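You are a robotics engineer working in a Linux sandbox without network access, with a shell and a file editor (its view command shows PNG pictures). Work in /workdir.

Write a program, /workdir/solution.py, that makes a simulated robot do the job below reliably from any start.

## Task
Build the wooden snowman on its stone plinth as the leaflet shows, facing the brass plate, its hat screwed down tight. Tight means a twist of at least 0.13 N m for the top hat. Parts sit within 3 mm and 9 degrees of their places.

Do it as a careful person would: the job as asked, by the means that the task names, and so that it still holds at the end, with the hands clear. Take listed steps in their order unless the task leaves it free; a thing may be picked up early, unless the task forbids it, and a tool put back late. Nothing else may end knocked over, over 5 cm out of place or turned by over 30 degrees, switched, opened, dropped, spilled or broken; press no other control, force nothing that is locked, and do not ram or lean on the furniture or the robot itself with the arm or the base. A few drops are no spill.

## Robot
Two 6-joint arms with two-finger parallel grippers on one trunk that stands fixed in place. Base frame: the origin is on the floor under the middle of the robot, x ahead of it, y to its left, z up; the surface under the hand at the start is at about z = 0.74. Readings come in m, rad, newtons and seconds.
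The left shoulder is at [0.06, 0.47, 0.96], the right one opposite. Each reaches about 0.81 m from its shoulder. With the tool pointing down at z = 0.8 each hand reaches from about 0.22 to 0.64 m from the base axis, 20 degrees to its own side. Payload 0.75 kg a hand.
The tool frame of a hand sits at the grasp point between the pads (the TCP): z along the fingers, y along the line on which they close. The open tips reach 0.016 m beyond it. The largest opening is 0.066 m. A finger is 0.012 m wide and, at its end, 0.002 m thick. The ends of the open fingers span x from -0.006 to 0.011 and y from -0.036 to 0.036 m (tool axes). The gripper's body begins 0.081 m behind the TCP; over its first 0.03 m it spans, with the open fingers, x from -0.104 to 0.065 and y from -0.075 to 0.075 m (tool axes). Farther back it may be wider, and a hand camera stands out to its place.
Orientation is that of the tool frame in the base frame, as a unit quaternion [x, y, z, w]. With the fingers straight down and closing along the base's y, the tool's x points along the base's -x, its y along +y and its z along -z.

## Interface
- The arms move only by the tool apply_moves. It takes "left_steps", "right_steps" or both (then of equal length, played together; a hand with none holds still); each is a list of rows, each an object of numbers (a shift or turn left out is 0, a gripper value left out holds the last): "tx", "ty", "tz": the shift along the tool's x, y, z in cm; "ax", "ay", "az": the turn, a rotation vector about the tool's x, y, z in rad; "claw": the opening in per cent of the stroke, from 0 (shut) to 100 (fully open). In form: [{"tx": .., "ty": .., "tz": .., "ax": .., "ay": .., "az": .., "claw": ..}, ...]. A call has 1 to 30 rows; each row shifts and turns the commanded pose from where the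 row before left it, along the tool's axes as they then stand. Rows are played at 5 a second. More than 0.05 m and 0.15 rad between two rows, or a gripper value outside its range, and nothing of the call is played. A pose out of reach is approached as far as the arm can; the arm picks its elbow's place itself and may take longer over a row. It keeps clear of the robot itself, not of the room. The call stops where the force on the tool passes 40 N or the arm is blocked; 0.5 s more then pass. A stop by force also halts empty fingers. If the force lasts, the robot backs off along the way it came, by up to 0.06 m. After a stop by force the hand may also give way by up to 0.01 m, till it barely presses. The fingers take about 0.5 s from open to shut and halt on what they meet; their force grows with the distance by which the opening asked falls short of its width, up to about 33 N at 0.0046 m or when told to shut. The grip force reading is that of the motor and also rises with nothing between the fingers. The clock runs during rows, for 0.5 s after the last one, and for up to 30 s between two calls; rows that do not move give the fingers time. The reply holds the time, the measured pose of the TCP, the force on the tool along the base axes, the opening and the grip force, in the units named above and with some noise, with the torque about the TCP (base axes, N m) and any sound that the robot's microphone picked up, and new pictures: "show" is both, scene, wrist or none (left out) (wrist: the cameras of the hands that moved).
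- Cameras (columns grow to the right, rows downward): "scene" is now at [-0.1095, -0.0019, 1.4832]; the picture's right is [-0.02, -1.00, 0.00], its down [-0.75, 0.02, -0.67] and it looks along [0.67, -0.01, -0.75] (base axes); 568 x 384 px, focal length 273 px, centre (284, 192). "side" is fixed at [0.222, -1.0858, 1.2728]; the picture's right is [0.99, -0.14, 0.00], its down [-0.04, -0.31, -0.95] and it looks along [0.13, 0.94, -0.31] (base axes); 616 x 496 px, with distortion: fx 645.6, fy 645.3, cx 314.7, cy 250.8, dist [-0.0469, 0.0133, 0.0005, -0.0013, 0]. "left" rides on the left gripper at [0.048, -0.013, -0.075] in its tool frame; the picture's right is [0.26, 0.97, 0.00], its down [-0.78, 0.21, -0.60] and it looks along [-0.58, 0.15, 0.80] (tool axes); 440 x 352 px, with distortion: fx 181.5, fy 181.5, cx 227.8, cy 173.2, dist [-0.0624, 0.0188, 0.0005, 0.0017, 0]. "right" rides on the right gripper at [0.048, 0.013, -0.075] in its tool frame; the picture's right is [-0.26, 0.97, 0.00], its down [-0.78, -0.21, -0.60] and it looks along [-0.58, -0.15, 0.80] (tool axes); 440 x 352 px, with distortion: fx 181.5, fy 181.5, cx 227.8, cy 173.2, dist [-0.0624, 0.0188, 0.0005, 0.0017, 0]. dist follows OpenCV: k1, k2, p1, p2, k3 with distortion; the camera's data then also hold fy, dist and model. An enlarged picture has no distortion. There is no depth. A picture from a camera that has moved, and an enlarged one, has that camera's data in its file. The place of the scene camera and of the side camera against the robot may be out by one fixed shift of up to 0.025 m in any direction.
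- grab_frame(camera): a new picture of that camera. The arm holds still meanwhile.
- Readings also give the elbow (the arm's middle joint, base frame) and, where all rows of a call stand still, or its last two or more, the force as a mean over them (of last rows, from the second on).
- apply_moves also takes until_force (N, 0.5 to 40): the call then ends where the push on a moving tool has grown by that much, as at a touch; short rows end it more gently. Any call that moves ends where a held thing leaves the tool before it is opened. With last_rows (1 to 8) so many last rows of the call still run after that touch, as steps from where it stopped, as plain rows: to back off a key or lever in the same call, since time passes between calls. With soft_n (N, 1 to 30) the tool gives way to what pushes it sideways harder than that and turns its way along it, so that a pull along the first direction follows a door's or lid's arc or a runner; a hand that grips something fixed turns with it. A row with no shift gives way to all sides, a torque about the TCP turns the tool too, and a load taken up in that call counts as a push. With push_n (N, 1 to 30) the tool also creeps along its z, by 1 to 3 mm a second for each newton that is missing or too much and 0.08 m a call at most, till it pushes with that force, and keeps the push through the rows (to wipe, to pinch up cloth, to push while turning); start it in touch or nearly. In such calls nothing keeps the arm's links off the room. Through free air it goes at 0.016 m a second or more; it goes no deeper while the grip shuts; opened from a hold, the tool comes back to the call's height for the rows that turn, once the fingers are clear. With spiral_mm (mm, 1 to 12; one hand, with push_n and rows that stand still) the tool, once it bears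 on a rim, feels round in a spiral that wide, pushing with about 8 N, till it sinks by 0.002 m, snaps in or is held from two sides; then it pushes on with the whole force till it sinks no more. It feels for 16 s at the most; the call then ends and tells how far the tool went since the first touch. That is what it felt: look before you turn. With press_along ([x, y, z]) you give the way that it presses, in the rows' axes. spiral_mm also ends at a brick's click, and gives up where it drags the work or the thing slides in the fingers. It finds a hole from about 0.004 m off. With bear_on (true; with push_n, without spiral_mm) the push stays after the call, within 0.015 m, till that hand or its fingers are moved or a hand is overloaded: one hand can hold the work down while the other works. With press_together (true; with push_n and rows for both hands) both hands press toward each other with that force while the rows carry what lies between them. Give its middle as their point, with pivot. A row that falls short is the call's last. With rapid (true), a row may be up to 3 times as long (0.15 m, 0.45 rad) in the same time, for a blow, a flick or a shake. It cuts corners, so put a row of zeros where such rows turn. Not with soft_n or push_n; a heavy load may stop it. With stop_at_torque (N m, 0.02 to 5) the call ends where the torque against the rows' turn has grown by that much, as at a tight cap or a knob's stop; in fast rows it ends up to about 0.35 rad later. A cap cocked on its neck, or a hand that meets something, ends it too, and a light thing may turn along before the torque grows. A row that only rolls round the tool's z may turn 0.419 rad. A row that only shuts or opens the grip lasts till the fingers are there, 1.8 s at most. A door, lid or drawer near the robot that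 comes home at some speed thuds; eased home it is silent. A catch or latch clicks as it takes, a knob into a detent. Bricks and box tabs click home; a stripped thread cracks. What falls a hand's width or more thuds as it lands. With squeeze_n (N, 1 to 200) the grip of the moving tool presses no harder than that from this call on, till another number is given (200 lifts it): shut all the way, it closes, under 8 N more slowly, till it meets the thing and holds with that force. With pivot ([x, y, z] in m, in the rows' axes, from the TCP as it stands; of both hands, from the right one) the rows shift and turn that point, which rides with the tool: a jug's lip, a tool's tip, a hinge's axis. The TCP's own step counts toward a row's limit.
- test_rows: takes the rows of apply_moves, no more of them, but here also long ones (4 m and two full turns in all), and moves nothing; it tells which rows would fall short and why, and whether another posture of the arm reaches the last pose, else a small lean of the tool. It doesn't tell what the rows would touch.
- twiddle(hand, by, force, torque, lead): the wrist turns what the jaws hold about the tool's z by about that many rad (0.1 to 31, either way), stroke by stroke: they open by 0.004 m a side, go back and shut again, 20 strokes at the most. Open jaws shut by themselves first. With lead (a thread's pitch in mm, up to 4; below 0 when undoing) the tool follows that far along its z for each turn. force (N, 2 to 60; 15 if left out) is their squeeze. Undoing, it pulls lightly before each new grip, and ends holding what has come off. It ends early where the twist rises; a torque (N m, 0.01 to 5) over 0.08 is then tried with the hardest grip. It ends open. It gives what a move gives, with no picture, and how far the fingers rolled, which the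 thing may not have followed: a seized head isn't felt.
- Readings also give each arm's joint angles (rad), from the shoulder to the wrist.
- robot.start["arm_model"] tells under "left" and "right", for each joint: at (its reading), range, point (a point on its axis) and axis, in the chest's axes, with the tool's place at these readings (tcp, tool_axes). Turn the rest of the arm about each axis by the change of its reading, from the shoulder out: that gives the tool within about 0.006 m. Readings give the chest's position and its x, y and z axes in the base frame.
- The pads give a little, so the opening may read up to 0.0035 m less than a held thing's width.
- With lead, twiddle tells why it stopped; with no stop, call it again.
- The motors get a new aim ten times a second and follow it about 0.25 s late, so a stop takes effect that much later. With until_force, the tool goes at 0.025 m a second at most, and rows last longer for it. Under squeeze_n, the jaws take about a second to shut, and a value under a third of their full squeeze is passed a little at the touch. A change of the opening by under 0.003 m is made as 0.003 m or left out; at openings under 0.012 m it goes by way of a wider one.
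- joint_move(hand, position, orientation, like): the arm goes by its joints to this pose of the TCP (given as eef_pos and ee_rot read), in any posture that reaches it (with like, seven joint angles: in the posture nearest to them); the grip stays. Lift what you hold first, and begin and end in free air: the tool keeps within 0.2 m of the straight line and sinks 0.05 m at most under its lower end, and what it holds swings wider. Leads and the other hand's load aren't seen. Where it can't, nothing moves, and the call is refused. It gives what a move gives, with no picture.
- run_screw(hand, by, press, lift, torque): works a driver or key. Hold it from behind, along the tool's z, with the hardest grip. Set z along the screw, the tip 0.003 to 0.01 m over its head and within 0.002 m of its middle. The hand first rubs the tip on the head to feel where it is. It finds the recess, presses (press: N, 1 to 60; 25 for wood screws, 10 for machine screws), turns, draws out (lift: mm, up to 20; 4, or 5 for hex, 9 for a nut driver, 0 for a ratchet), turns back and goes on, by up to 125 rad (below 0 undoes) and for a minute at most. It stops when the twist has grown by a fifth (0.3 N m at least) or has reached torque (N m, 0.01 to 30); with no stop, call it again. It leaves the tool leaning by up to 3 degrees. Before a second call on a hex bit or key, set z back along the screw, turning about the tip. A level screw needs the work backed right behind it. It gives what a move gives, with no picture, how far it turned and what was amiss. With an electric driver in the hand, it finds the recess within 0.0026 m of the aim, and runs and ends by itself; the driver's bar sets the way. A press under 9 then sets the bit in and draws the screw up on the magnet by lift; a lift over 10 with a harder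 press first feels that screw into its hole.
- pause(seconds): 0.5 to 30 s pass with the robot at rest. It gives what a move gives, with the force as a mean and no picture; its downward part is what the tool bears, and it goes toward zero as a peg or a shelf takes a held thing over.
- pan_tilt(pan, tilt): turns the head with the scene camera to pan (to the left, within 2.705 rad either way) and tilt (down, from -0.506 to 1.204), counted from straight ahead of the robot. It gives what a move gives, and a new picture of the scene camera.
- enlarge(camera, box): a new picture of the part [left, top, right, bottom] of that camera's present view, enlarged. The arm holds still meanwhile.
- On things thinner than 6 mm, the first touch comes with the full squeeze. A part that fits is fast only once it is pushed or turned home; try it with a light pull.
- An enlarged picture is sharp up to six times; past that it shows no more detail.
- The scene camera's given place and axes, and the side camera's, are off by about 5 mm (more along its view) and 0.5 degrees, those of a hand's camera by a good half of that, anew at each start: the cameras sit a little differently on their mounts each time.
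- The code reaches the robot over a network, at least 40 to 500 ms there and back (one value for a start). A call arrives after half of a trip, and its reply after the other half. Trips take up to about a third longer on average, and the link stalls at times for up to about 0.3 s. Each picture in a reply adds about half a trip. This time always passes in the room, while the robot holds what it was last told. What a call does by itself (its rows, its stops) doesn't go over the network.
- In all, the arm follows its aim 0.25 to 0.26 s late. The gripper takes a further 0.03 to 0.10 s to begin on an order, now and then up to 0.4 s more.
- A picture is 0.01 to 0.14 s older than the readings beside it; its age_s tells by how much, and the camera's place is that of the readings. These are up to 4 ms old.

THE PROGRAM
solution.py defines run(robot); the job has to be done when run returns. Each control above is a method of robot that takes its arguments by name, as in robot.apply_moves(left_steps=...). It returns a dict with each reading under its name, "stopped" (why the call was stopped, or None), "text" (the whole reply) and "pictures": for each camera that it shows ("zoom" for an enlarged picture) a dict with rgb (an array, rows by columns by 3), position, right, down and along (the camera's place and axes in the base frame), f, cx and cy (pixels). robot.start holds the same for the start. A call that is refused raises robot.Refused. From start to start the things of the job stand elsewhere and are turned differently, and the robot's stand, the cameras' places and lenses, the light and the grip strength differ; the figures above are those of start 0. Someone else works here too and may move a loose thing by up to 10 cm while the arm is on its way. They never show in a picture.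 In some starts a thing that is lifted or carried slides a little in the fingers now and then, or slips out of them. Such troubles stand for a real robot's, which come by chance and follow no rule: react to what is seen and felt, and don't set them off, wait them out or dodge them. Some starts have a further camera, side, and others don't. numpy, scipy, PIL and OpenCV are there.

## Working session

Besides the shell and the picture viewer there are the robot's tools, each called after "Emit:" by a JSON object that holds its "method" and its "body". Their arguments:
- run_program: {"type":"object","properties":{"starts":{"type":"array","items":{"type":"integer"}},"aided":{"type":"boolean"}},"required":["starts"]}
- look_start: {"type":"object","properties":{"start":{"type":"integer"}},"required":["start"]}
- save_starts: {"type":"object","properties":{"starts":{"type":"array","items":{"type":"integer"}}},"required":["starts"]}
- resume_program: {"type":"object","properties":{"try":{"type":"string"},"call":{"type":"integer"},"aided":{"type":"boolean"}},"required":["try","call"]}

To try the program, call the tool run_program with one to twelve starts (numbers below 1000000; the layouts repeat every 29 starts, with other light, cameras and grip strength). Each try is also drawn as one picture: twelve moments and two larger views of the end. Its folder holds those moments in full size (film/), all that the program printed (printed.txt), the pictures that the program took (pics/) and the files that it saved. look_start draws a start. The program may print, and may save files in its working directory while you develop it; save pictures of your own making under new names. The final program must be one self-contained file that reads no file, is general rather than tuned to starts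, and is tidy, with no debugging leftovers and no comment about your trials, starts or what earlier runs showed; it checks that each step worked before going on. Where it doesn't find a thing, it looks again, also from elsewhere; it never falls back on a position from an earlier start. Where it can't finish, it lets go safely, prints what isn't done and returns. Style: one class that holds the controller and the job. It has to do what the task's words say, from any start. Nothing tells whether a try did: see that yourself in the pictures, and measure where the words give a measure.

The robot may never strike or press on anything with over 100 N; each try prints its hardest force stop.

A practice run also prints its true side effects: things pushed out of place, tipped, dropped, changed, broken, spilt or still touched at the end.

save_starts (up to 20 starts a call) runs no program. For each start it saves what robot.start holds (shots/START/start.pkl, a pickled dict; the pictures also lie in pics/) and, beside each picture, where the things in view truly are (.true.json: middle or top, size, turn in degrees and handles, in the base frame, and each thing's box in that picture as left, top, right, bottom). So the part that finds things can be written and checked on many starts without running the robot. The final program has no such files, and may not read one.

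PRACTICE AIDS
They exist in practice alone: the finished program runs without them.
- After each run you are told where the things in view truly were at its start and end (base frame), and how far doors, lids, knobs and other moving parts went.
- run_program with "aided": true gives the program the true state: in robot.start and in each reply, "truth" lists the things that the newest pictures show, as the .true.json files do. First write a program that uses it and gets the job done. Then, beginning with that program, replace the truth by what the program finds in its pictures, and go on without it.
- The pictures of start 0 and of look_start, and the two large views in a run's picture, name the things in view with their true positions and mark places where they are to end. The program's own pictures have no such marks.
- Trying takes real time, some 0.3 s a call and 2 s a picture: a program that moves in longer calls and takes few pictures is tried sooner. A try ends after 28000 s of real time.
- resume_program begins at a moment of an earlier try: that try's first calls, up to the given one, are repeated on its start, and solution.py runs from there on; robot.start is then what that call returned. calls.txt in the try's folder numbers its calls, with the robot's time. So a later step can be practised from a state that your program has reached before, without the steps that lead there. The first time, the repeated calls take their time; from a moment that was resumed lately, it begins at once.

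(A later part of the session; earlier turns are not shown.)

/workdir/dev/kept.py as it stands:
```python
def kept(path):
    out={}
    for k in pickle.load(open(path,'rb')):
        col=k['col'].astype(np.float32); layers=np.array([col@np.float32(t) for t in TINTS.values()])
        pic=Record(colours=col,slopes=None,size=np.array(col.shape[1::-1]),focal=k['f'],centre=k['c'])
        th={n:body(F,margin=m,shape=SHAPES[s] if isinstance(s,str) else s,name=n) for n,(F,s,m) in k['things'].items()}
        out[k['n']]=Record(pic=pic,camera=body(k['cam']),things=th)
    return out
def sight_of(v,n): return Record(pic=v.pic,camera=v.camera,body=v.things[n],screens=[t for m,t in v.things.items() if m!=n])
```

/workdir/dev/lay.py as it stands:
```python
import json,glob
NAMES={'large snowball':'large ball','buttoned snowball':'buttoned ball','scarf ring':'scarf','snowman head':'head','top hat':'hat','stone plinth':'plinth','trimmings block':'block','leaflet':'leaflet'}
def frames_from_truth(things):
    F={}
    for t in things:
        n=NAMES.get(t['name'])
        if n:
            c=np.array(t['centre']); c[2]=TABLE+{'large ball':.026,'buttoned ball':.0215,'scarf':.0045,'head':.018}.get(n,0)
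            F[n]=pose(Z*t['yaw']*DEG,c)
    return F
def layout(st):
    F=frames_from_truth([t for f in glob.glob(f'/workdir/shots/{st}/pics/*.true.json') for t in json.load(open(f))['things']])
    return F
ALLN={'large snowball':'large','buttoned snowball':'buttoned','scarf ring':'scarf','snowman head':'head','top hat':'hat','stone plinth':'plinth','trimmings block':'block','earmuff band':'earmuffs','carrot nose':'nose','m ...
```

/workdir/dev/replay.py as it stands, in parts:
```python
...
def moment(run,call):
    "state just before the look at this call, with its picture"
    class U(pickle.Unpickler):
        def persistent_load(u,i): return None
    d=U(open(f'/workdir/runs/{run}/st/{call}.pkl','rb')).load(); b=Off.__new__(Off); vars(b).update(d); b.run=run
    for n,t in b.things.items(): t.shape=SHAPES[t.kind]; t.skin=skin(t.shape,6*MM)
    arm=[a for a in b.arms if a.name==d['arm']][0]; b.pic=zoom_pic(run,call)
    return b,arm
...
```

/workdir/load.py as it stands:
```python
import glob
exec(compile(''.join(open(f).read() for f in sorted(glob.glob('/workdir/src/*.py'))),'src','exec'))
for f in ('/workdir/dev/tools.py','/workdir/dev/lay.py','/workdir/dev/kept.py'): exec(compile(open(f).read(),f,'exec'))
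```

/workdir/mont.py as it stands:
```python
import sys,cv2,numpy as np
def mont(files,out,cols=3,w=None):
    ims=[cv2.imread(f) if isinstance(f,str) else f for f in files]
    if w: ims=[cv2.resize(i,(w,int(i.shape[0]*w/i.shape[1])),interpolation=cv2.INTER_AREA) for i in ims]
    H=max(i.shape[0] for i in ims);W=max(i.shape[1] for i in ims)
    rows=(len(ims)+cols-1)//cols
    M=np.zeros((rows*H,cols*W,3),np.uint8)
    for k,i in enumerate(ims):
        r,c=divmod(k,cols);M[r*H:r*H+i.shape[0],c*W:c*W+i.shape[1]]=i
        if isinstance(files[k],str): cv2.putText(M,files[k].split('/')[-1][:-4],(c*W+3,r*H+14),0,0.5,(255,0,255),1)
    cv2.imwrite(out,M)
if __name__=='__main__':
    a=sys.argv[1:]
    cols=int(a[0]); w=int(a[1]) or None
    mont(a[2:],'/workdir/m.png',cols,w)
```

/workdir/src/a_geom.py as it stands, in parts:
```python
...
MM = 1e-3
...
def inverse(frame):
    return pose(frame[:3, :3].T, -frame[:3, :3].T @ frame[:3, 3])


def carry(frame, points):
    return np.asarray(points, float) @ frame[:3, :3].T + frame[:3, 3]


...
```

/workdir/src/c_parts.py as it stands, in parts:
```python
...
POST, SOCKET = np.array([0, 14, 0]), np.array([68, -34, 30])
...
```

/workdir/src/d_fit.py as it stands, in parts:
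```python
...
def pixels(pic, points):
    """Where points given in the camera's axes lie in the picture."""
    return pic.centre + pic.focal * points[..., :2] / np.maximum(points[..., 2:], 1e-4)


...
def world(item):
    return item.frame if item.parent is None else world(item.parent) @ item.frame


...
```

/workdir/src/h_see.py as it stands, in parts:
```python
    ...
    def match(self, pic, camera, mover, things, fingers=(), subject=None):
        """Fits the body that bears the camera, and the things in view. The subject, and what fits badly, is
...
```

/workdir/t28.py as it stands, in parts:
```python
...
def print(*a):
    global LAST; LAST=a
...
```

```bash
cd /workdir; awk '/===== broom/{f=1} f' runs/036_start41/log.txt | grep -v "joints off" | head -90 | cut -c1-220
```

```text
===== broom c 579 t 
      refind broom 5.4 9.3 [-0.55  0.07  0.01  0.05  0.  ] True
  [220 c585] plinth:161/0.73 block:133/0.95 largeb:25/1.00 button:20/0.80 tree:33/0.94 broom:23/0.78 [-0.03 -0.03  0.02 -0.23  0.52 -0.06]
inspect broom [-0.78 -0.08  0.03 -0.05  0.08  0.  ] 7.128563529857326
PLAN broom 0.2795350086008583 right 40.000000000000014 0.013000000000000001
  [221 c588] plinth:77/0.92 block:129/0.95 tree:78/0.86 broom:85/0.95 [-0.28 -0.1  -0.09 -1.13  0.29  0.24]
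approach [ 0.01  0.09  0.26  0.64 -1.72  1.86]
  [222 c590] plinth:69/0.87 block:125/0.95 tree:91/0.85 broom:107/0.92 [-0.25 -0.07  0.03 -0.26  1.03 -0.54]
  [223 c592] plinth:63/0.97 block:134/0.96 tree:93/0.81 broom:121/0.88 [-0.05  0.07 -0.02 -0.1   0.07  0.24]
take off 1 [-0.42 -0.34 -0.37] [0.15 0.38 0.38]
width 0.0139 0.013000000000000001
  [224 c595] plinth:57/0.88 block:137/0.92 tree:64/0.66 broom:123/0.86 [-0.05  0.04  0.04 -0.3  -0.05 -0.02]
draw 0.004 [ 0.19 -0.07  0.04 -0.03  0.    5.05] [-0.    0.    0.02 -0.37 -0.03 -0.  ]
  [225 c597] plinth:54/0.83 block:124/1.00 tree:67/0.75 broom:124/0.91 [ 0.02  0.01 -0.02  0.13 -0.04  0.17]
draw 0.009051644065164673 [ 0.07  0.19  0.26  0.05 -0.01  8.54] [-0.    0.01  0.13 -0.12  0.14 -0.01]
  [226 c599] plinth:49/0.90 block:117/0.97 tree:59/0.71 broom:128/0.91 [ 0.05  0.03 -0.01  0.09 -0.03  0.1 ]
draw 0.012543050473728942 [-0.17 -0.18 -0.15 -0.04  0.01 13.08] [ 0.   -0.   -0.03 -0.19 -0.02 -0.  ]
      refind broom 112.1 113.9 [ 0.15 -0.04  0.08  0.55 -0.09] False
  [227 c602] plinth:41/0.98 block:92/1.00 tree:51/0.84 broom:165/0.90 [ 0.02 -0.01 -0.01 -0.08 -0.14  0.15]
in hand [-0.01 -0.03 -0.01 -0.16 -1.42  1.05] 0.0131
PLACE 0 20 0.27197757420862123
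  [228 c604] plinth:67/0.97 block:142/0.96 largeb:33/0.94 button:21/0.90 righta:44/0.91 tree:34/1.00 broom:107/0.91 [-0.01 -0.01  0.02 -0.07  0.27 -0.18]
  [229 c606] plinth:98/0.95 block:161/0.97 largeb:33/0.91 button:15/1.00 head:12/0.50 hat:23/0.70 tree:27/0.96 broom:107/0.89 [-0.05 -0.02  0.02  0.17  0.09 -0.3 ]
  [230 c608] plinth:106/0.95 block:157/0.97 largeb:33/0.94 nose:10/0.50 hat:23/0.87 tree:23/0.83 broom:121/0.88 [-0.02 -0.03 -0.03 -0.    0.1  -0.41]
steer 22.0 [ 0.2   0.39  0.09 -1.46  0.61 22.84] [0. 0.] -4.2
  [231 c610] plinth:107/0.91 block:152/0.99 largeb:33/0.82 head:11/0.73 nose:16/0.75 hat:25/0.96 tree:22/0.73 broom:122/0.85 [-0.01 -0.02 -0.01 -0.11 -0.02  0.18]
steer 21.0 [-0.07  0.04 -0.06 -0.34 -0.04 20.28] [0. 0.] -4.2
  [232 c612] plinth:100/0.94 block:159/0.99 largeb:33/0.91 head:10/0.50 nose:15/0.93 hat:24/0.92 tree:24/0.88 broom:121/0.86 [ 0.02 -0.01 -0.    0.01 -0.13  0.03]
steer 15.0 [ 0.45 -0.25 -0.04 -0.22  1.67 19.18] [0. 0.] -4.2
      refind broom 77.7 81.5 [-0.33 -0.04  0.08 -0.44  0.18] False
  [233 c614] plinth:103/0.97 block:152/0.99 largeb:34/0.91 head:10/0.70 nose:17/0.94 hat:25/0.88 tree:24/0.88 broom:120/0.83 [-0.02 -0.    0.02  0.1   0.07  0.11]
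steer 12.0 [ 0.4  -0.27  0.18  0.05  2.76 18.76] [0. 0.] -4.2
MEND [ 0.12  0.76 -1.16]
      refind broom 64.3 74.0 [-0.07 -0.01  0.02  0.12  0.62] True
  [234 c616] plinth:111/0.95 block:150/0.98 largeb:35/0.94 button:9/1.00 head:12/0.67 nose:9/0.67 hat:25/0.84 tree:28/0.89 broom:117/0.82 [-0.01 -0.02  0.   -0.17 -0.04 -0.19]
  [235 c618] plinth:109/0.94 block:163/1.00 largeb:34/0.94 head:10/0.70 nose:11/0.82 hat:20/0.95 tree:26/0.92 broom:120/0.88 [-0.   -0.01 -0.    0.05  0.04 -0.04]
steer 22.0 [ 0.02 -0.01 -0.3   0.08  1.34 22.37] [0. 0.] -4.2
  [236 c620] plinth:104/0.93 block:160/0.99 largeb:32/0.94 head:11/0.64 nose:10/0.50 hat:23/0.96 tree:27/0.81 broom:114/0.87 [ 0.01  0.   -0.01  0.09 -0.02  0.11]
steer 21.0 [ 0.22  0.   -0.15 -0.74  1.13 22.25] [0. 0.] -4.2
  [237 c622] plinth:107/0.91 block:156/0.99 largeb:34/0.97 head:10/0.70 nose:11/0.64 hat:25/0.88 tree:24/0.92 broom:118/0.86 [-0.01  0.01  0.02  0.12  0.05  0.03]
steer 20.5 [ 0.19  0.07  0.02 -0.73  0.6  21.4 ] [0. 0.] -4.2
  [238 c624] plinth:109/0.90 block:158/0.98 largeb:33/0.82 head:9/0.89 nose:18/0.89 hat:23/0.96 tree:23/0.91 broom:121/0.86 [ 0.01  0.01 -0.    0.12 -0.05 -0.03]
steer 20.0 [-0.26 -0.06  0.06  0.94 -0.35 19.8 ] [0. 0.] -4.2
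  [239 c626] plinth:104/0.95 block:153/0.99 largeb:31/0.87 head:10/0.70 nose:16/0.69 hat:26/0.88 tree:26/0.81 broom:121/0.88 [ 0.01 -0.02 -0.   -0.24 -0.12  0.  ]
steer 20.0 [-0.12 -0.02 -0.03 -0.45  0.76 19.9 ] [0. 0.] -4.2
  [240 c628] plinth:108/0.88 block:159/0.99 largeb:36/0.81 head:10/0.70 nose:17/0.76 hat:25/0.92 tree:24/0.83 broom:120/0.88 [-0.   -0.    0.   -0.04  0.04 -0.01]
steer 20.0 [ 0.01 -0.07  0.12  0.3  -0.06 19.51] [0. 0.] -4.2
  [241 c630] plinth:108/0.93 block:155/0.98 largeb:34/0.97 head:13/0.77 nose:16/0.81 hat:22/1.00 tree:24/0.88 broom:123/0.86 [-0.02  0.01  0.    0.08  0.1   0.04]
steer 15.0 [ 0.62 -0.01  0.11  0.56  1.61 19.26] [0. 0.] -4.2
MEND [ 0.18  1.09 -1.66]
      refind broom 62.9 75.4 [-0.09 -0.01  0.02  0.16  0.9 ] False
  [242 c632] plinth:109/0.95 block:156/0.97 largeb:36/0.94 button:13/1.00 head:10/0.70 nose:10/0.70 hat:22/0.73 tree:26/0.81 broom:112/0.82 [-0.01 -0.01 -0.01 -0.04  0.17 -0.12]
  [243 c634] plinth:111/0.87 block:157/1.00 largeb:30/0.77 nose:12/0.75 hat:22/0.86 tree:25/0.84 broom:110/0.83 [-0.01 -0.01 -0.01 -0.01  0.09 -0.04]
steer 22.0 [ 0.1  -0.09 -0.15  0.73 -1.07 22.03] [0. 0.] -4.1
  [244 c636] plinth:107/0.91 block:151/0.99 largeb:33/0.94 head:9/0.56 nose:15/0.40 hat:24/0.92 tree:26/0.85 broom:117/0.91 [ 0.05  0.04  0.02  0.3  -0.32  0.09]
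steer 21.0 [-0.05 -0.01  0.11 -0.65 -0.85 20.87] [0. 0.] -4.2
  [245 c638] plinth:113/0.89 block:156/0.99 largeb:36/0.89 head:11/0.64 nose:14/0.57 hat:25/0.88 tree:26/0.92 broom:119/0.84 [-0.02 -0.02  0.01 -0.22  0.11  0.  ]
steer 20.5 [ 0.18  0.12  0.33 -1.04  0.44 20.73] [0. 0.] -4.2
  [246 c640] plinth:113/0.92 block:157/0.99 largeb:33/0.94 head:12/0.75 nose:19/0.63 hat:23/0.91 tree:24/0.88 broom:116/0.89 [ 0.02 -0.   -0.01 -0.04 -0.11  0.02]
steer 20.0 [-0.21  0.   -0.29 -0.1  -0.28 19.73] [0. 0.] -4.2
  [247 c642] plinth:112/0.93 block:155/0.99 largeb:34/0.88 head:10/0.70 nose:18/0.94 hat:25/0.88 tree:23/0.91 broom:112/0.93 [-0.01 -0.02 -0.01 -0.24  0.04 -0.09]
steer 15.0 [ 0.24 -0.21  0.02  0.12  1.16 18.54] [0. 0.] -4.2
      refind broom 81.4 82.3 [-0.25 -0.    0.01 -0.49  0.25] True
  [248 c644] plinth:109/0.88 block:154/0.99 largeb:33/0.88 head:10/0.60 nose:17/0.88 hat:24/0.88 tree:26/0.92 broom:113/0.91 [-0.02 -0.    0.01  0.05  0.1  -0.17]
steer 12.0 [ 0.11 -0.35  0.25 -0.07  1.12 18.69] [0. 0.] -4.2
MEND [ 0.11  0.73 -1.09]
      refind broom 70.4 78.7 [-0.21  0.02 -0.03 -0.23  0.56] False
  [249 c646] plinth:113/0.92 block:159/0.97 largeb:35/0.86 button:11/1.00 head:11/0.64 nose:12/0.58 hat:24/0.79 tree:28/0.89 broom:108/0.91 [-0.01  0.01  0.01  0.06  0.05 -0.02]
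  [250 c648] plinth:108/0.89 block:159/0.99 largeb:34/0.85 head:10/0.80 nose:16/0.75 hat:21/0.81 tree:25/0.92 broom:107/0.93 [-0.02 -0.03  0.03 -0.39  0.03 -0.37]
steer 22.0 [-0.14  0.06 -0.08  0.84 -0.14 21.18] [0. 0.] -4.2
  [251 c650] plinth:108/0.94 block:153/1.00 largeb:33/0.91 head:12/0.58 nose:16/0.62 hat:22/0.95 tree:26/0.88 broom:113/0.84 [ 0.03  0.02 -0.05  0.35 -0.08  0.24]
steer 21.0 [ 0.04  0.13 -0.12  0.29  0.32 21.23] [0. 0.] -4.2
  [252 c652] plinth:109/0.91 block:157/1.00 largeb:38/0.92 head:11/0.55 nose:21/0.71 hat:24/0.88 tree:23/0.87 broom:118/0.87 [ 0.    0.02  0.01  0.12 -0.    0.08]
steer 15.0 [ 0.34  0.02  0.17 -0.07  1.68 18.38] [0. 0.] -4.2
  [253 c654] plinth:107/0.90 block:151/0.99 largeb:35/0.83 head:11/0.64 nose:18/0.67 hat:25/0.92 tree:26/0.92 broom:112/0.85 [ 0.01 -0.   -0.01 -0.06 -0.11  0.12]
steer 12.0 [ 0.46 -0.03  0.16 -0.15  1.85 18.37] [0. 0.] -4.2
MEND [ 0.09  0.53 -0.77]
      refind broom 69.1 75.7 [-0.17  0.02 -0.02 -0.22  0.5 ] False
  [254 c656] plinth:110/0.95 block:156/0.97 largeb:34/0.91 button:14/1.00 head:9/0.44 hat:23/0.87 tree:23/0.87 broom:107/0.87 [-0.    0.01  0.    0.1   0.03  0.02]
  [255 c658] plinth:105/0.88 block:155/0.98 largeb:30/0.97 head:10/0.80 nose:14/0.64 hat:20/0.95 tree:26/0.92 broom:113/0.84 [ 0.01 -0.02 -0.01 -0.18 -0.09 -0.06]
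steer 22.0 [-0.01 -0.15 -0.11  2.45  0.25 21.59] [-0.17 -1.09] -4.2
  [256 c660] plinth:114/0.87 block:156/0.99 largeb:34/0.82 nose:18/0.72 hat:22/1.00 tree:20/0.85 broom:117/0.88 [ 0.03  0.05 -0.02  0.53 -0.15  0.32]
steer 21.0 [-0.39 -0.17  0.08  1.33 -0.97 20.27] [-0.17 -1.09] -4.2
      refind broom 83.3 83.3 [-0.12  0.03 -0.04 -0.27  0.27] True
  [257 c662] plinth:114/0.88 block:153/0.99 largeb:36/0.94 nose:17/0.59 hat:22/0.91 tree:25/0.88 broom:109/0.91 [-0.05 -0.06  0.02 -0.66  0.3  -0.44]
steer 20.5 [-0.34 -0.09  0.09  0.5  -0.64 20.72] [-0.17 -1.09] -4.1
  [258 c664] plinth:109/0.89 block:164/0.99 largeb:35/0.94 head:11/0.82 nose:20/0.65 hat:21/0.86 tree:24/0.88 broom:108/0.84 [ 0.01  0.03  0.01  0.28 -0.05  0.18]
steer 20.0 [-0.1   0.1  -0.26 -0.01  0.09 19.62] [-0.17 -1.09] -4.2
  [259 c666] plinth:108/0.87 block:155/0.99 largeb:39/0.92 head:13/0.69 nose:18/0.72 hat:23/0.91 tree:24/0.92 broom:109/0.86 [ 0.02  0.   -0.   -0.07 -0.16  0.1 ]
steer 15.0 [ 0.19 -0.01  0.01 -0.05  1.04 17.97] [-0.17 -1.09] -4.1
```

```bash
cd /workdir; python3 mont.py 2 880 runs/036_start41/ov/231.jpg runs/036_start41/ov/233.jpg runs/036_start41/ov/241.jpg runs/036_start41/ov/259.jpg
```

```text
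(no output)
```

View /workdir/m.png

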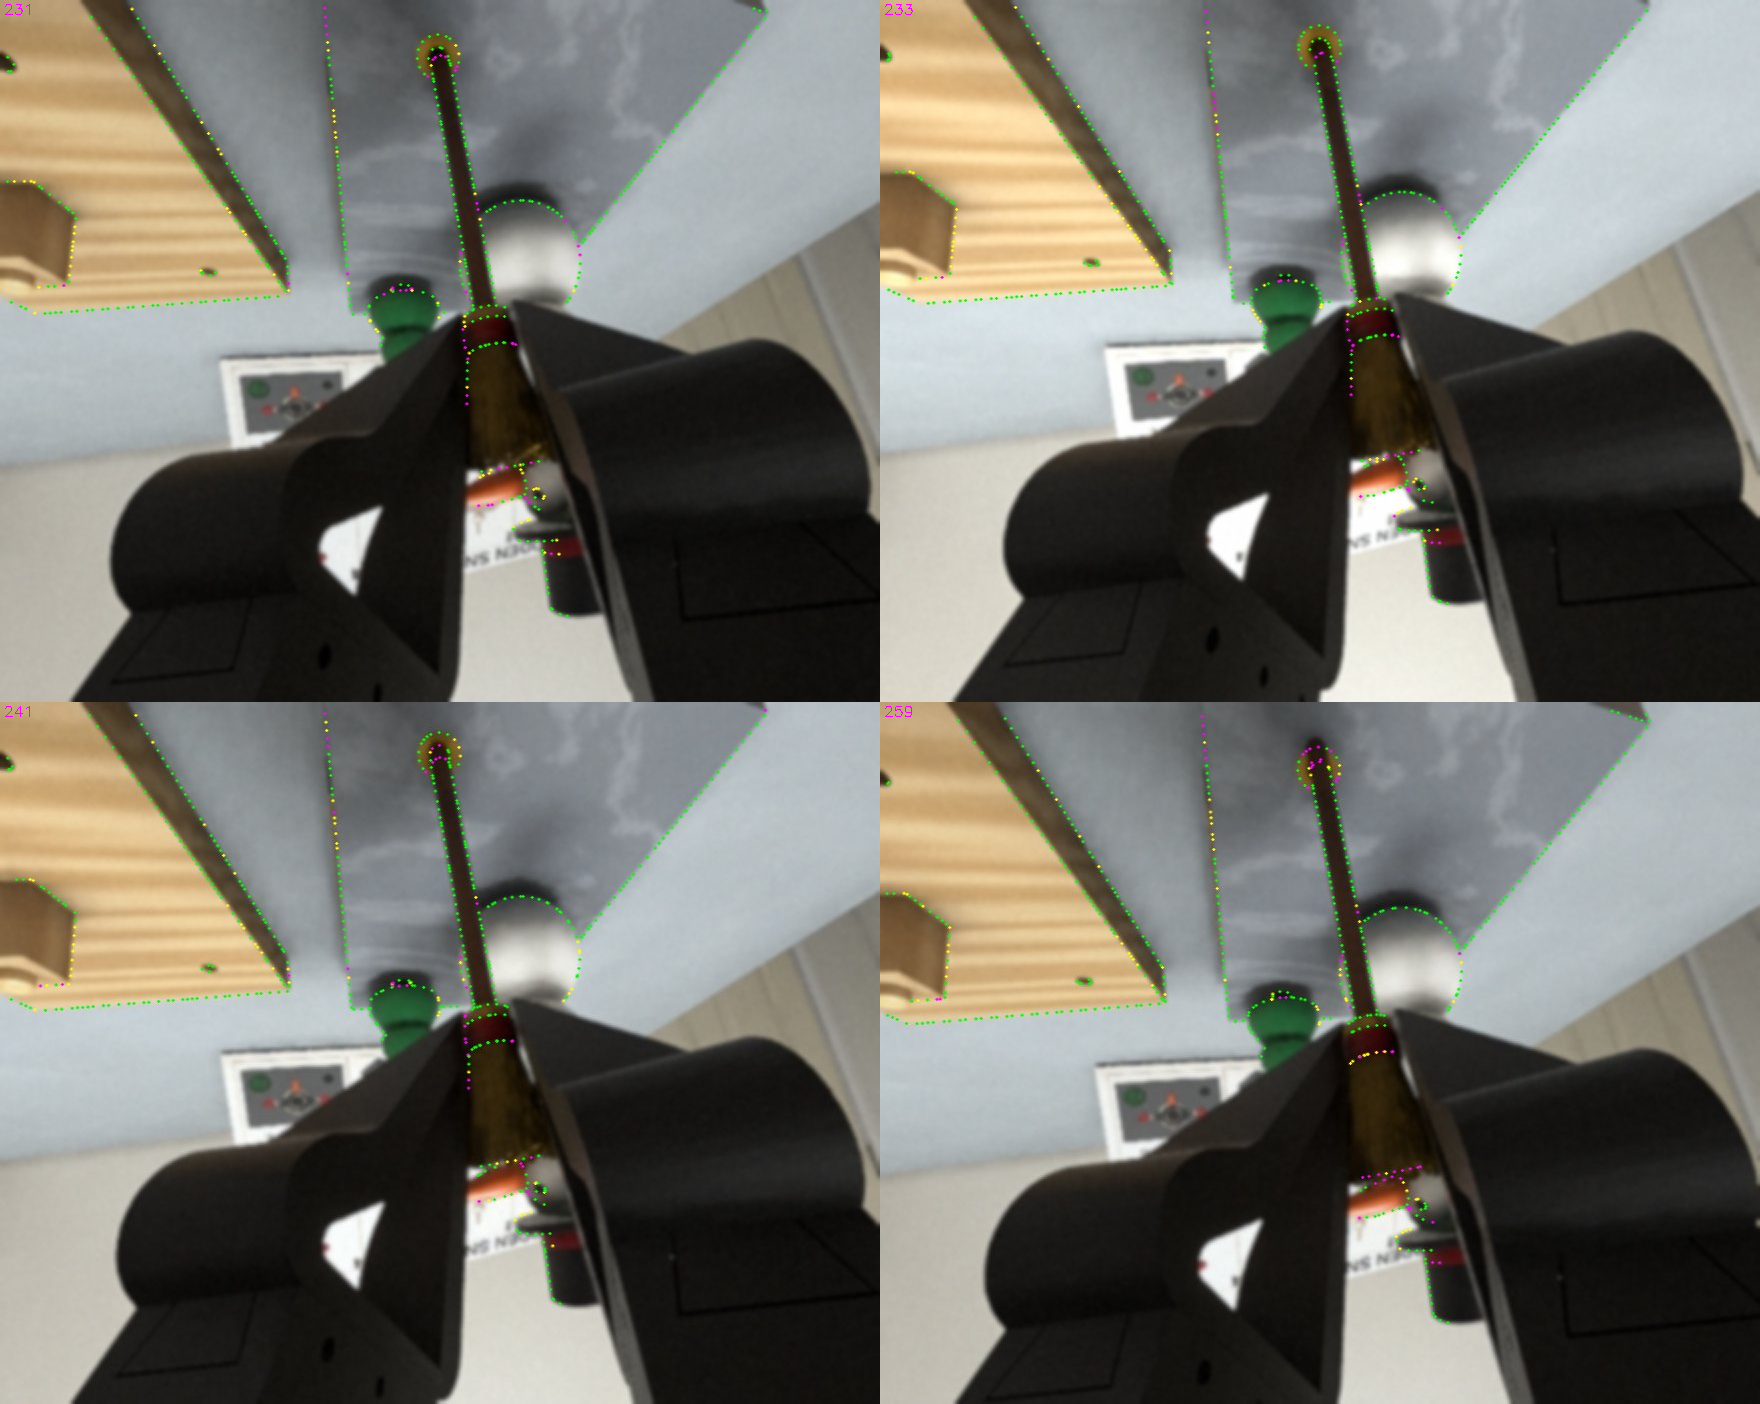

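```bash
cd /workdir; awk '/===== broom/{f=1} f' runs/036_start40/log.txt | grep -v "joints off" | sed 's/plinth.*broom:/broom:/' | head -75 | cut -c1-160
```

```text
===== broom c 711 t 
  [239 c716] broom:19/0.58 [ 0.09  0.16 -0.   -0.11  0.16 -0.65]
inspect broom [-0.39 -0.24 -0.12 -0.24 -0.01 -0.03] 6.705552073328752
PLAN broom 0.9028838302678635 right 59.99999999999999 0.013000000000000001
  [240 c719] block:77/0.95 tree:69/0.86 broom:106/0.95 [-0.08 -0.03 -0.12 -0.97  0.06  2.15]
approach [-0.33  0.06  0.98 -0.25 -0.13 -0.69]
  [241 c721] block:75/0.92 tree:72/0.88 broom:129/0.95 [ 0.07 -0.02 -0.4   0.18 -0.77  0.34]
  [242 c723] block:70/0.93 tree:87/0.86 broom:157/0.96 [-0.02 -0.01  0.01 -0.14 -0.14  0.04]
take off 1 [-0.02 -0.12  0.04] [-0.63  0.65 -0.27]
width 0.014 0.013000000000000001
  [243 c726] block:63/1.00 tree:76/0.88 broom:121/0.94 [-0.01  0.02  0.   -0.12 -0.17  0.01]
draw 0.004000000000000111 [ 0.58  0.05  0.09 -0.    0.01  5.33] [-0.03  0.02  0.28  0.84 -0.48  0.12]
  [244 c728] block:64/0.97 tree:73/0.96 broom:125/0.96 [-0.03 -0.02  0.04 -0.25  0.24 -0.36]
draw 0.009000000000000001 [ 0.5  -0.07 -0.24 -0.    0.01  9.6 ] [-0.03  0.02  0.31  1.52 -0.15  0.17]
  [245 c731] block:19/1.00 tree:63/1.00 broom:140/0.94 [-0.02 -0.    0.01 -0.02  0.04 -0.18]
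in hand [ 1.01 -0.06  0.26  1.74  1.11  0.49] 0.0132
PLACE 0 7 0.5856237150402501
      refind nose 3.3 5.8 [ 1.58  0.93  0.38 -0.63 -0.01] False
      refind broom 44.1 106.0 [-0.65  1.23 -2.42 -1.2   0.22] False
  [246 c734] broom:122/0.96 [ 0.02 -0.    0.04 -0.18 -0.02  0.16]
      refind scarf 5.1 6.5 [-0.7   0.05  0.1  -0.   -0.54] False
  [247 c736] broom:124/0.96 [-0.13 -0.02  0.24 -0.81 -0.21 -0.21]
  [248 c738] broom:123/0.96 [-0.03 -0.01  0.12 -0.44  0.09 -0.11]
steer 22.0 [ 0.31  0.03 -0.06 -0.55  0.46 23.62] [0. 0.] -95.8
  [249 c740] broom:123/0.96 [-0.03  0.    0.05 -0.03  0.14 -0.09]
steer 21.0 [-0.24  0.23  0.11 -1.24 -0.68 19.69] [0. 0.] -95.8
  [250 c742] broom:123/0.96 [ 0.01  0.02 -0.02  0.39 -0.07  0.26]
steer 20.5 [-0.37 -0.06  0.16 -0.43 -0.7  19.1 ] [0. 0.] -95.8
  [251 c744] broom:122/0.96 [-0.   -0.01  0.01 -0.25 -0.   -0.24]
steer 20.0 [ 0.16  0.1  -0.19 -0.35 -0.06 21.57] [0. 0.] -95.8
  [252 c746] broom:122/0.96 [-0.   -0.02 -0.01 -0.39 -0.08 -0.06]
steer 15.0 [ 0.57 -0.15 -0.12  0.32  1.22 18.79] [0. 0.] -95.8
      refind broom 108.5 110.2 [-0.15  0.35 -0.67 -0.26  0.18] False
  [253 c748] broom:124/0.95 [-0.01  0.01 -0.01  0.16  0.18 -0.07]
steer 12.0 [ 0.09 -0.15 -0.07  0.97  1.38 18.9 ] [0. 0.] -95.8
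MEND [ 1.15  0.18 -1.3 ]
      refind broom 76.6 107.7 [ 0.01 -0.1  -0.06 -0.02  1.21] True
  [254 c750] broom:120/0.93 [ 0.    0.01 -0.01  0.22  0.06  0.01]
  [255 c752] broom:120/0.93 [ 0.04 -0.02 -0.02 -0.3  -0.3  -0.09]
steer 22.0 [ 0.28 -0.08 -0.26  0.64 -0.29 22.7 ] [0. 0.] -95.8
  [256 c754] broom:120/0.94 [-0.03  0.01  0.01  0.3   0.2   0.21]
steer 21.0 [-0.28  0.12 -0.09 -0.04 -1.53 20.1 ] [0. 0.] -95.8
  [257 c756] broom:119/0.93 [-0.   -0.01 -0.   -0.16  0.02 -0.06]
steer 20.5 [-0.25  0.09 -0.06  0.08 -1.15 20.29] [0. 0.] -95.8
  [258 c758] broom:120/0.93 [-0.01  0.    0.    0.02  0.03  0.  ]
steer 20.0 [ 0.2   0.01 -0.03  0.33  0.38 20.4 ] [0. 0.] -95.8
  [259 c760] broom:119/0.90 [ 0.01 -0.   -0.   -0.04 -0.05 -0.05]
steer 15.0 [ 0.25 -0.26  0.01  1.05  0.61 18.82] [0. 0.] -95.8
      refind broom 79.7 114.8 [-0.42  0.86 -1.62 -0.75  0.28] True
  [260 c762] broom:123/0.98 [ 0.    0.02 -0.01  0.19 -0.05  0.07]
steer 12.0 [-0.52  0.5   0.04  0.37  0.65 18.93] [0. 0.] -95.8
MEND [ 1.18  0.19 -1.33]
      refind broom 75.3 111.0 [ 0.04 -0.15  0.04  0.04  1.25] False
  [261 c764] broom:122/0.93 [ 0.    0.    0.   -0.03  0.02 -0.03]
  [262 c766] broom:124/0.94 [ 0.01 -0.01 -0.01 -0.22 -0.15  0.02]
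steer 22.0 [-0.04 -0.   -0.09  2.04  1.39 25.06] [0. 0.] -95.8
  [263 c768] broom:124/0.94 [ 0.    0.   -0.01  0.08  0.03  0.  ]
steer 21.0 [-0.11  0.01 -0.07  1.18  0.64 23.74] [0. 0.] -95.8
  [264 c770] broom:124/0.94 [ 0.   -0.02  0.   -0.3   0.03 -0.12]
steer 20.5 [ 0.21 -0.17 -0.01  0.05  1.32 22.42] [0. 0.] -95.8
  [265 c772] broom:124/0.92 [-0.01  0.01 -0.    0.21  0.04  0.16]
steer 20.0 [ 0.04  0.15  0.31 -1.57  1.35 18.81] [0. 0.] -95.8
  [266 c774] broom:123/0.89 [-0.01  0.01  0.    0.13  0.12 -0.12]
steer 20.0 [ 0.68 -0.2  -0.2   1.7   0.51 26.73] [0. 0.] -95.8
  [267 c776] broom:123/0.89 [ 0.02 -0.01 -0.   -0.23 -0.17 -0.04]
steer 20.0 [ 0.31 -0.08 -0.24 -0.21  0.2  22.9 ] [0. 0.] -95.8
      refind broom 110.2 113.9 [ 0.01  0.03 -0.15  0.    0.3 ] True
  [268 c778] broom:122/0.98 [-0.02  0.01  0.01  0.12  0.16  0.03]
steer 15.0 [ 0.3  -0.23  0.26  1.03  1.77 19.06] [0. 0.] -95.8
      refind broom 112.8 113.2 [-0.01  0.13 -0.29 -0.04  0.18] True
  [269 c780] broom:120/0.98 [ 0.    0.01  0.    0.05 -0.04  0.04]
steer 12.0 [ 0.55 -0.69  0.33  2.45  2.1  19.23] [0. 0.] -95.9
MEND [ 1.56  0.24 -1.63]
      refind broom 56.3 84.4 [ 0.18 -0.48  0.76  0.33  1.38] True
  [270 c782] broom:116/0.85 [-0.02 -0.   -0.01  0.02  0.16  0.03]
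```

```bash
cd /workdir; awk '/===== broom/{f=1} f' runs/036_start40/log.txt | grep -e "joints off" -e steer -e MEND | head -64 | cut -c1-160; python3 - <<'E'
import re,glob,numpy as np
for f in sorted(glob.glob('/workdir/runs/03[56]*/log.txt')):
    rows=[];prev=None
    for l in open(f):
        m=re.match(r'\s+joints off \[(.*?)\] rows (\d+)',l)
        if m and int(m.group(2))<=4: rows.append([int(x) for x in m.group(1).split()])
    if rows: print(f,len(rows),np.sqrt(np.mean(np.square(rows),0)).round(1),np.percentile(np.abs(rows),90,axis=0))
E
```

```text
   joints off [  2 -14  11  -1   5   3] rows 23 lags [[-3, -1, 2, 2, -1, -6], [-8, 1, 1, 3, -2, -4]]
   joints off [ 3 -2  2  2 -2  0] rows 16 lags [[-1, 0, 0, -1, 0, 0], [0, 0, -1, 0, 0, 0]]
   joints off [-2  1 -3  2  2 -6] rows 21 lags [[0, 0, 1, -1, 0, 2], [0, 0, -1, -1, 0, 0]]
   joints off [ 0  1  0  3  4 -3] rows 4 lags [[0, 0, 1, -1, 0, 3], [0, 0, -1, -2, -2, 0]]
   joints off [ 0  0  3  0 -3  1] rows 3 lags [[0, 0, 0, -1, 0, 2], [0, 0, -1, -2, 0, 0]]
   joints off [ 0 -2  5 -4 -2  4] rows 5 lags [[0, 0, -1, 0, 1, 2], [0, 1, -1, -2, 0, -1]]
   joints off [ 1 -1 -5 -5 -4 -2] rows 31 lags [[-1, 0, -1, 0, 1, 2], [0, 1, 1, 0, 1, 0]]
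   joints off [ 0 -2  1 -1  0  4] rows 6 lags [[-1, 1, -2, 0, 1, 1], [0, 1, 1, 0, 1, 0]]
   joints off [ 0 -5  4 -1 -1  5] rows 2 lags [[-1, 2, -3, 0, 1, 0], [0, 1, 1, 0, 1, 0]]
steer 22.0 [ 0.31  0.03 -0.06 -0.55  0.46 23.62] [0. 0.] -95.8
   joints off [ 1 -2  3  5 -1 -6] rows 1 lags [[-1, 3, -3, 0, 1, 0], [0, 1, 0, -1, 1, 1]]
steer 21.0 [-0.24  0.23  0.11 -1.24 -0.68 19.69] [0. 0.] -95.8
   joints off [ 1  3  0 -2  0 -4] rows 1 lags [[-1, 2, -3, 0, 1, 1], [0, 1, 0, -1, 1, 1]]
steer 20.5 [-0.37 -0.06  0.16 -0.43 -0.7  19.1 ] [0. 0.] -95.8
   joints off [ 1 -3  0  5  3  0] rows 1 lags [[-1, 2, -3, -1, 1, 1], [0, 2, 0, -1, 1, 1]]
steer 20.0 [ 0.16  0.1  -0.19 -0.35 -0.06 21.57] [0. 0.] -95.8
steer 15.0 [ 0.57 -0.15 -0.12  0.32  1.22 18.79] [0. 0.] -95.8
steer 12.0 [ 0.09 -0.15 -0.07  0.97  1.38 18.9 ] [0. 0.] -95.8
MEND [ 1.15  0.18 -1.3 ]
   joints off [-1 -3  4 -5  2 10] rows 2 lags [[0, 3, -4, -1, 1, -2], [0, 2, 0, 1, 0, 1]]
steer 22.0 [ 0.28 -0.08 -0.26  0.64 -0.29 22.7 ] [0. 0.] -95.8
   joints off [-1  0  1  4  2 -5] rows 1 lags [[0, 3, -4, -2, 1, -2], [0, 2, -1, 1, 0, 3]]
steer 21.0 [-0.28  0.12 -0.09 -0.04 -1.53 20.1 ] [0. 0.] -95.8
   joints off [-1  0 -1  5  2 -7] rows 1 lags [[0, 3, -4, -2, 1, 0], [0, 2, 0, -1, -1, 3]]
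steer 20.5 [-0.25  0.09 -0.06  0.08 -1.15 20.29] [0. 0.] -95.8
   joints off [-1  0  0 -1 -2  3] rows 1 lags [[0, 3, -4, -2, 1, -1], [0, 2, 0, 0, 0, 3]]
steer 20.0 [ 0.2   0.01 -0.03  0.33  0.38 20.4 ] [0. 0.] -95.8
steer 15.0 [ 0.25 -0.26  0.01  1.05  0.61 18.82] [0. 0.] -95.8
steer 12.0 [-0.52  0.5   0.04  0.37  0.65 18.93] [0. 0.] -95.8
MEND [ 1.18  0.19 -1.33]
   joints off [ -2   3 -18  17   3 -23] rows 1 lags [[0, 3, -1, -2, 1, 2], [0, 1, 0, -3, -1, 3]]
steer 22.0 [-0.04 -0.   -0.09  2.04  1.39 25.06] [0. 0.] -95.8
   joints off [ -1   1 -12  14   3 -19] rows 1 lags [[0, 3, 2, -2, 1, 5], [0, 0, 0, -6, -2, 3]]
steer 21.0 [-0.11  0.01 -0.07  1.18  0.64 23.74] [0. 0.] -95.8
   joints off [ 2 -2 -2 -2  2  2] rows 1 lags [[0, 3, 2, -2, 1, 4], [0, 0, 0, -6, -3, 3]]
steer 20.5 [ 0.21 -0.17 -0.01  0.05  1.32 22.42] [0. 0.] -95.8
   joints off [ 1  2 -1  1 -4 -1] rows 1 lags [[0, 2, 3, -3, 1, 4], [-1, 0, 0, -6, -2, 3]]
steer 20.0 [ 0.04  0.15  0.31 -1.57  1.35 18.81] [0. 0.] -95.8
   joints off [ -2 -11   2   0  -1   3] rows 1 lags [[0, 2, 3, -3, 1, 4], [0, 3, -1, -6, -2, 3]]
steer 20.0 [ 0.68 -0.2  -0.2   1.7   0.51 26.73] [0. 0.] -95.8
   joints off [ 1 -6  4 -1  4  5] rows 1 lags [[0, 4, 3, -3, 0, 4], [0, 3, -2, -6, -2, 2]]
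steer 20.0 [ 0.31 -0.08 -0.24 -0.21  0.2  22.9 ] [0. 0.] -95.8
steer 15.0 [ 0.3  -0.23  0.26  1.03  1.77 19.06] [0. 0.] -95.8
steer 12.0 [ 0.55 -0.69  0.33  2.45  2.1  19.23] [0. 0.] -95.9
MEND [ 1.56  0.24 -1.63]
   joints off [ 2  3  3 -4  4  7] rows 1 lags [[-1, 3, 3, -1, -2, 4], [0, 3, -3, -6, -2, 0]]
steer 22.0 [-0.2   0.16 -0.2  -1.6  -0.78 19.81] [0. 0.] -95.8
   joints off [ -1   1  -1 -14  -5  13] rows 1 lags [[-1, 3, 3, -1, -2, 1], [0, 3, -3, -3, 0, 0]]
steer 21.0 [ 0.39 -0.35  0.16  1.37  1.57 22.16] [0. 0.] -95.8
   joints off [-1 -1  2 -6 -4 10] rows 1 lags [[-1, 3, 3, 0, -1, 1], [0, 3, -3, -3, 0, -3]]
steer 20.5 [ 0.36 -0.06  0.06  0.45  0.91 20.98] [0. 0.] -95.8
   joints off [-1 -2  2  1 -3  1] rows 1 lags [[0, 4, 3, 0, 0, 1], [0, 3, -4, -3, 0, -4]]
steer 20.0 [ 0.08  0.13 -0.02 -0.07 -0.25 19.84] [0. 0.] -95.8
steer 15.0 [-0.48  0.76 -0.07 -0.44  0.56 18.98] [0. 0.] -95.8
MEND [ 1.31  0.2  -1.38]
   joints off [ 0 -1 -4  1 -1 -2] rows 1 lags [[0, 4, 4, 0, 0, 2], [0, 3, -4, -3, 0, -4]]
steer 22.0 [ 0.19  0.16  0.08 -0.09  1.46 24.54] [0. 0.] -95.8
   joints off [ 0  1  5 -7 -2  6] rows 1 lags [[0, 3, 2, 0, 1, 0], [0, 3, -4, -1, 0, -4]]
steer 21.0 [-0.06 -0.05  0.14 -0.41 -0.31 19.05] [0. 0.] -95.8
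steer 15.0 [-0.62  0.53  0.12 -0.69  0.1  19.05] [0. 0.] -95.8
MEND [ 1.43  0.2  -1.45]
   joints off [ 1  0  2  6  1 -6] rows 1 lags [[-1, 3, 2, 0, 0, 1], [0, 3, -4, -3, 0, -4]]
steer 22.0 [-0.26  0.44  0.05 -1.68 -0.44 20.89] [0. 0.] -95.8
   joints off [ 1  3 -1  3 -1 -5] rows 1 lags [[-1, 2, 2, 0, 1, 3], [0, 3, -4, -3, 0, -4]]
/workdir/runs/035_start12/log.txt 52 [1.3 2.3 3.6 4.8 3.5 5.7] [2.  3.  5.  6.9 6.  8.9]
/workdir/runs/035_start2/log.txt 81 [1.4 2.  3.2 3.  3.9 4. ] [2. 3. 5. 5. 6. 7.]
/workdir/runs/035_start5/log.txt 78 [1.3 1.8 2.8 3.8 3.1 4.3] [2.  3.  5.  7.  5.3 7.3]
/workdir/runs/035_start7/log.txt 30 [1.6 2.6 4.4 3.1 4.7 3.3] [2.  4.  8.1 4.1 7.1 6. ]
/workdir/runs/036_start36/log.txt 159 [1.6 3.7 7.2 3.6 4.8 4.3] [ 3.   6.  11.   5.2  8.   7. ]
/workdir/runs/036_start40/log.txt 239 [1.4 2.7 4.8 4.9 3.5 6. ] [ 2.  4.  8.  8.  5. 10.]
/workdir/runs/036_start41/log.txt 331 [1.6 2.3 4.1 5.3 3.6 5.8] [2. 4. 7. 9. 6. 9.]
```

```bash
cd /workdir; cat > t29.py <<'E'
exec(open('load.py').read()); exec(open('dev/replay.py').read())
class U(pickle.Unpickler):
    def persistent_load(u,i): return None
res=[]
for run in ('036_start41','036_start40','036_start36'):
  for f in glob.glob(f'runs/{run}/st/*.pkl'):
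    d=U(open(f,'rb')).load(); arm=[a for a in d['arms'] if a.name==d['arm']][0]; P=d['things']['plinth']; cam=world(arm.camera)
    for s in (1,-1):
        p=carry(world(P),SOCKET*(s,1,1)*MM); q=carry(inverse(cam),p); v=cam[:3,3]-p
        if q[2]>0 and abs(q[0]/q[2])<.9 and abs(q[1]/q[2])<.8:
            res.append((np.hypot(*v[:2])/np.linalg.norm(v)**2,run,int(os.path.basename(f)[:-4]),s,np.degrees(np.arcsin(v[2]/np.linalg.norm(v))),np.linalg.norm(v)))
res.sort(reverse=True); tiles=[]; seen=[]
for r in res:
    if any(r[1]==a and abs(r[2]-b)<30 for a,b in seen): continue
    b,arm=moment(r[1],r[2]); p=carry(world(b.things['plinth']),SOCKET*(r[3],1,1)*MM); px=pixels(b.pic,carry(inverse(world(arm.camera)),p))
    if (px<30).any() or (px>b.pic.size-30).any(): continue
    seen.append((r[1],r[2])); print(r)
    t=cv2.getRectSubPix(np.uint8(np.clip(b.pic.colours[...,::-1],0,255)),(70,70),tuple(map(float,px))); tiles.append(cv2.resize(t,(420,420),interpolation=cv2.INTER_CUBIC))
    if len(tiles)==8: break
cv2.imwrite('m.png',np.vstack([np.hstack(tiles[:4]),np.hstack(tiles[4:])]))
E
timeout 500 python3 t29.py
```

```text
(np.float64(7.159806098058688), '036_start36', 442, 1, np.float64(37.42413798120008), np.float64(0.11091901924069549))
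(np.float64(7.050100327000896), '036_start41', 65, 1, np.float64(18.51670009069113), np.float64(0.1344989554272669))
(np.float64(5.670882758717465), '036_start40', 76, 1, np.float64(14.352385013276308), np.float64(0.17083574792141146))
(np.float64(5.505333682910987), '036_start36', 66, 1, np.float64(13.827920927381975), np.float64(0.17637766941829294))
(np.float64(5.223536009785593), '036_start36', 1194, 1, np.float64(47.30136277556796), np.float64(0.12982435433019432))
(np.float64(4.879270272918522), '036_start41', 592, 1, np.float64(32.417016912588515), np.float64(0.17301127010216774))
(np.float64(4.784859512941126), '036_start36', 407, 1, np.float64(51.81880112483422), np.float64(0.12918884830615793))
(np.float64(4.733309511045641), '036_start40', 45, -1, np.float64(5.598566458038491), np.float64(0.21026088382233685))
```

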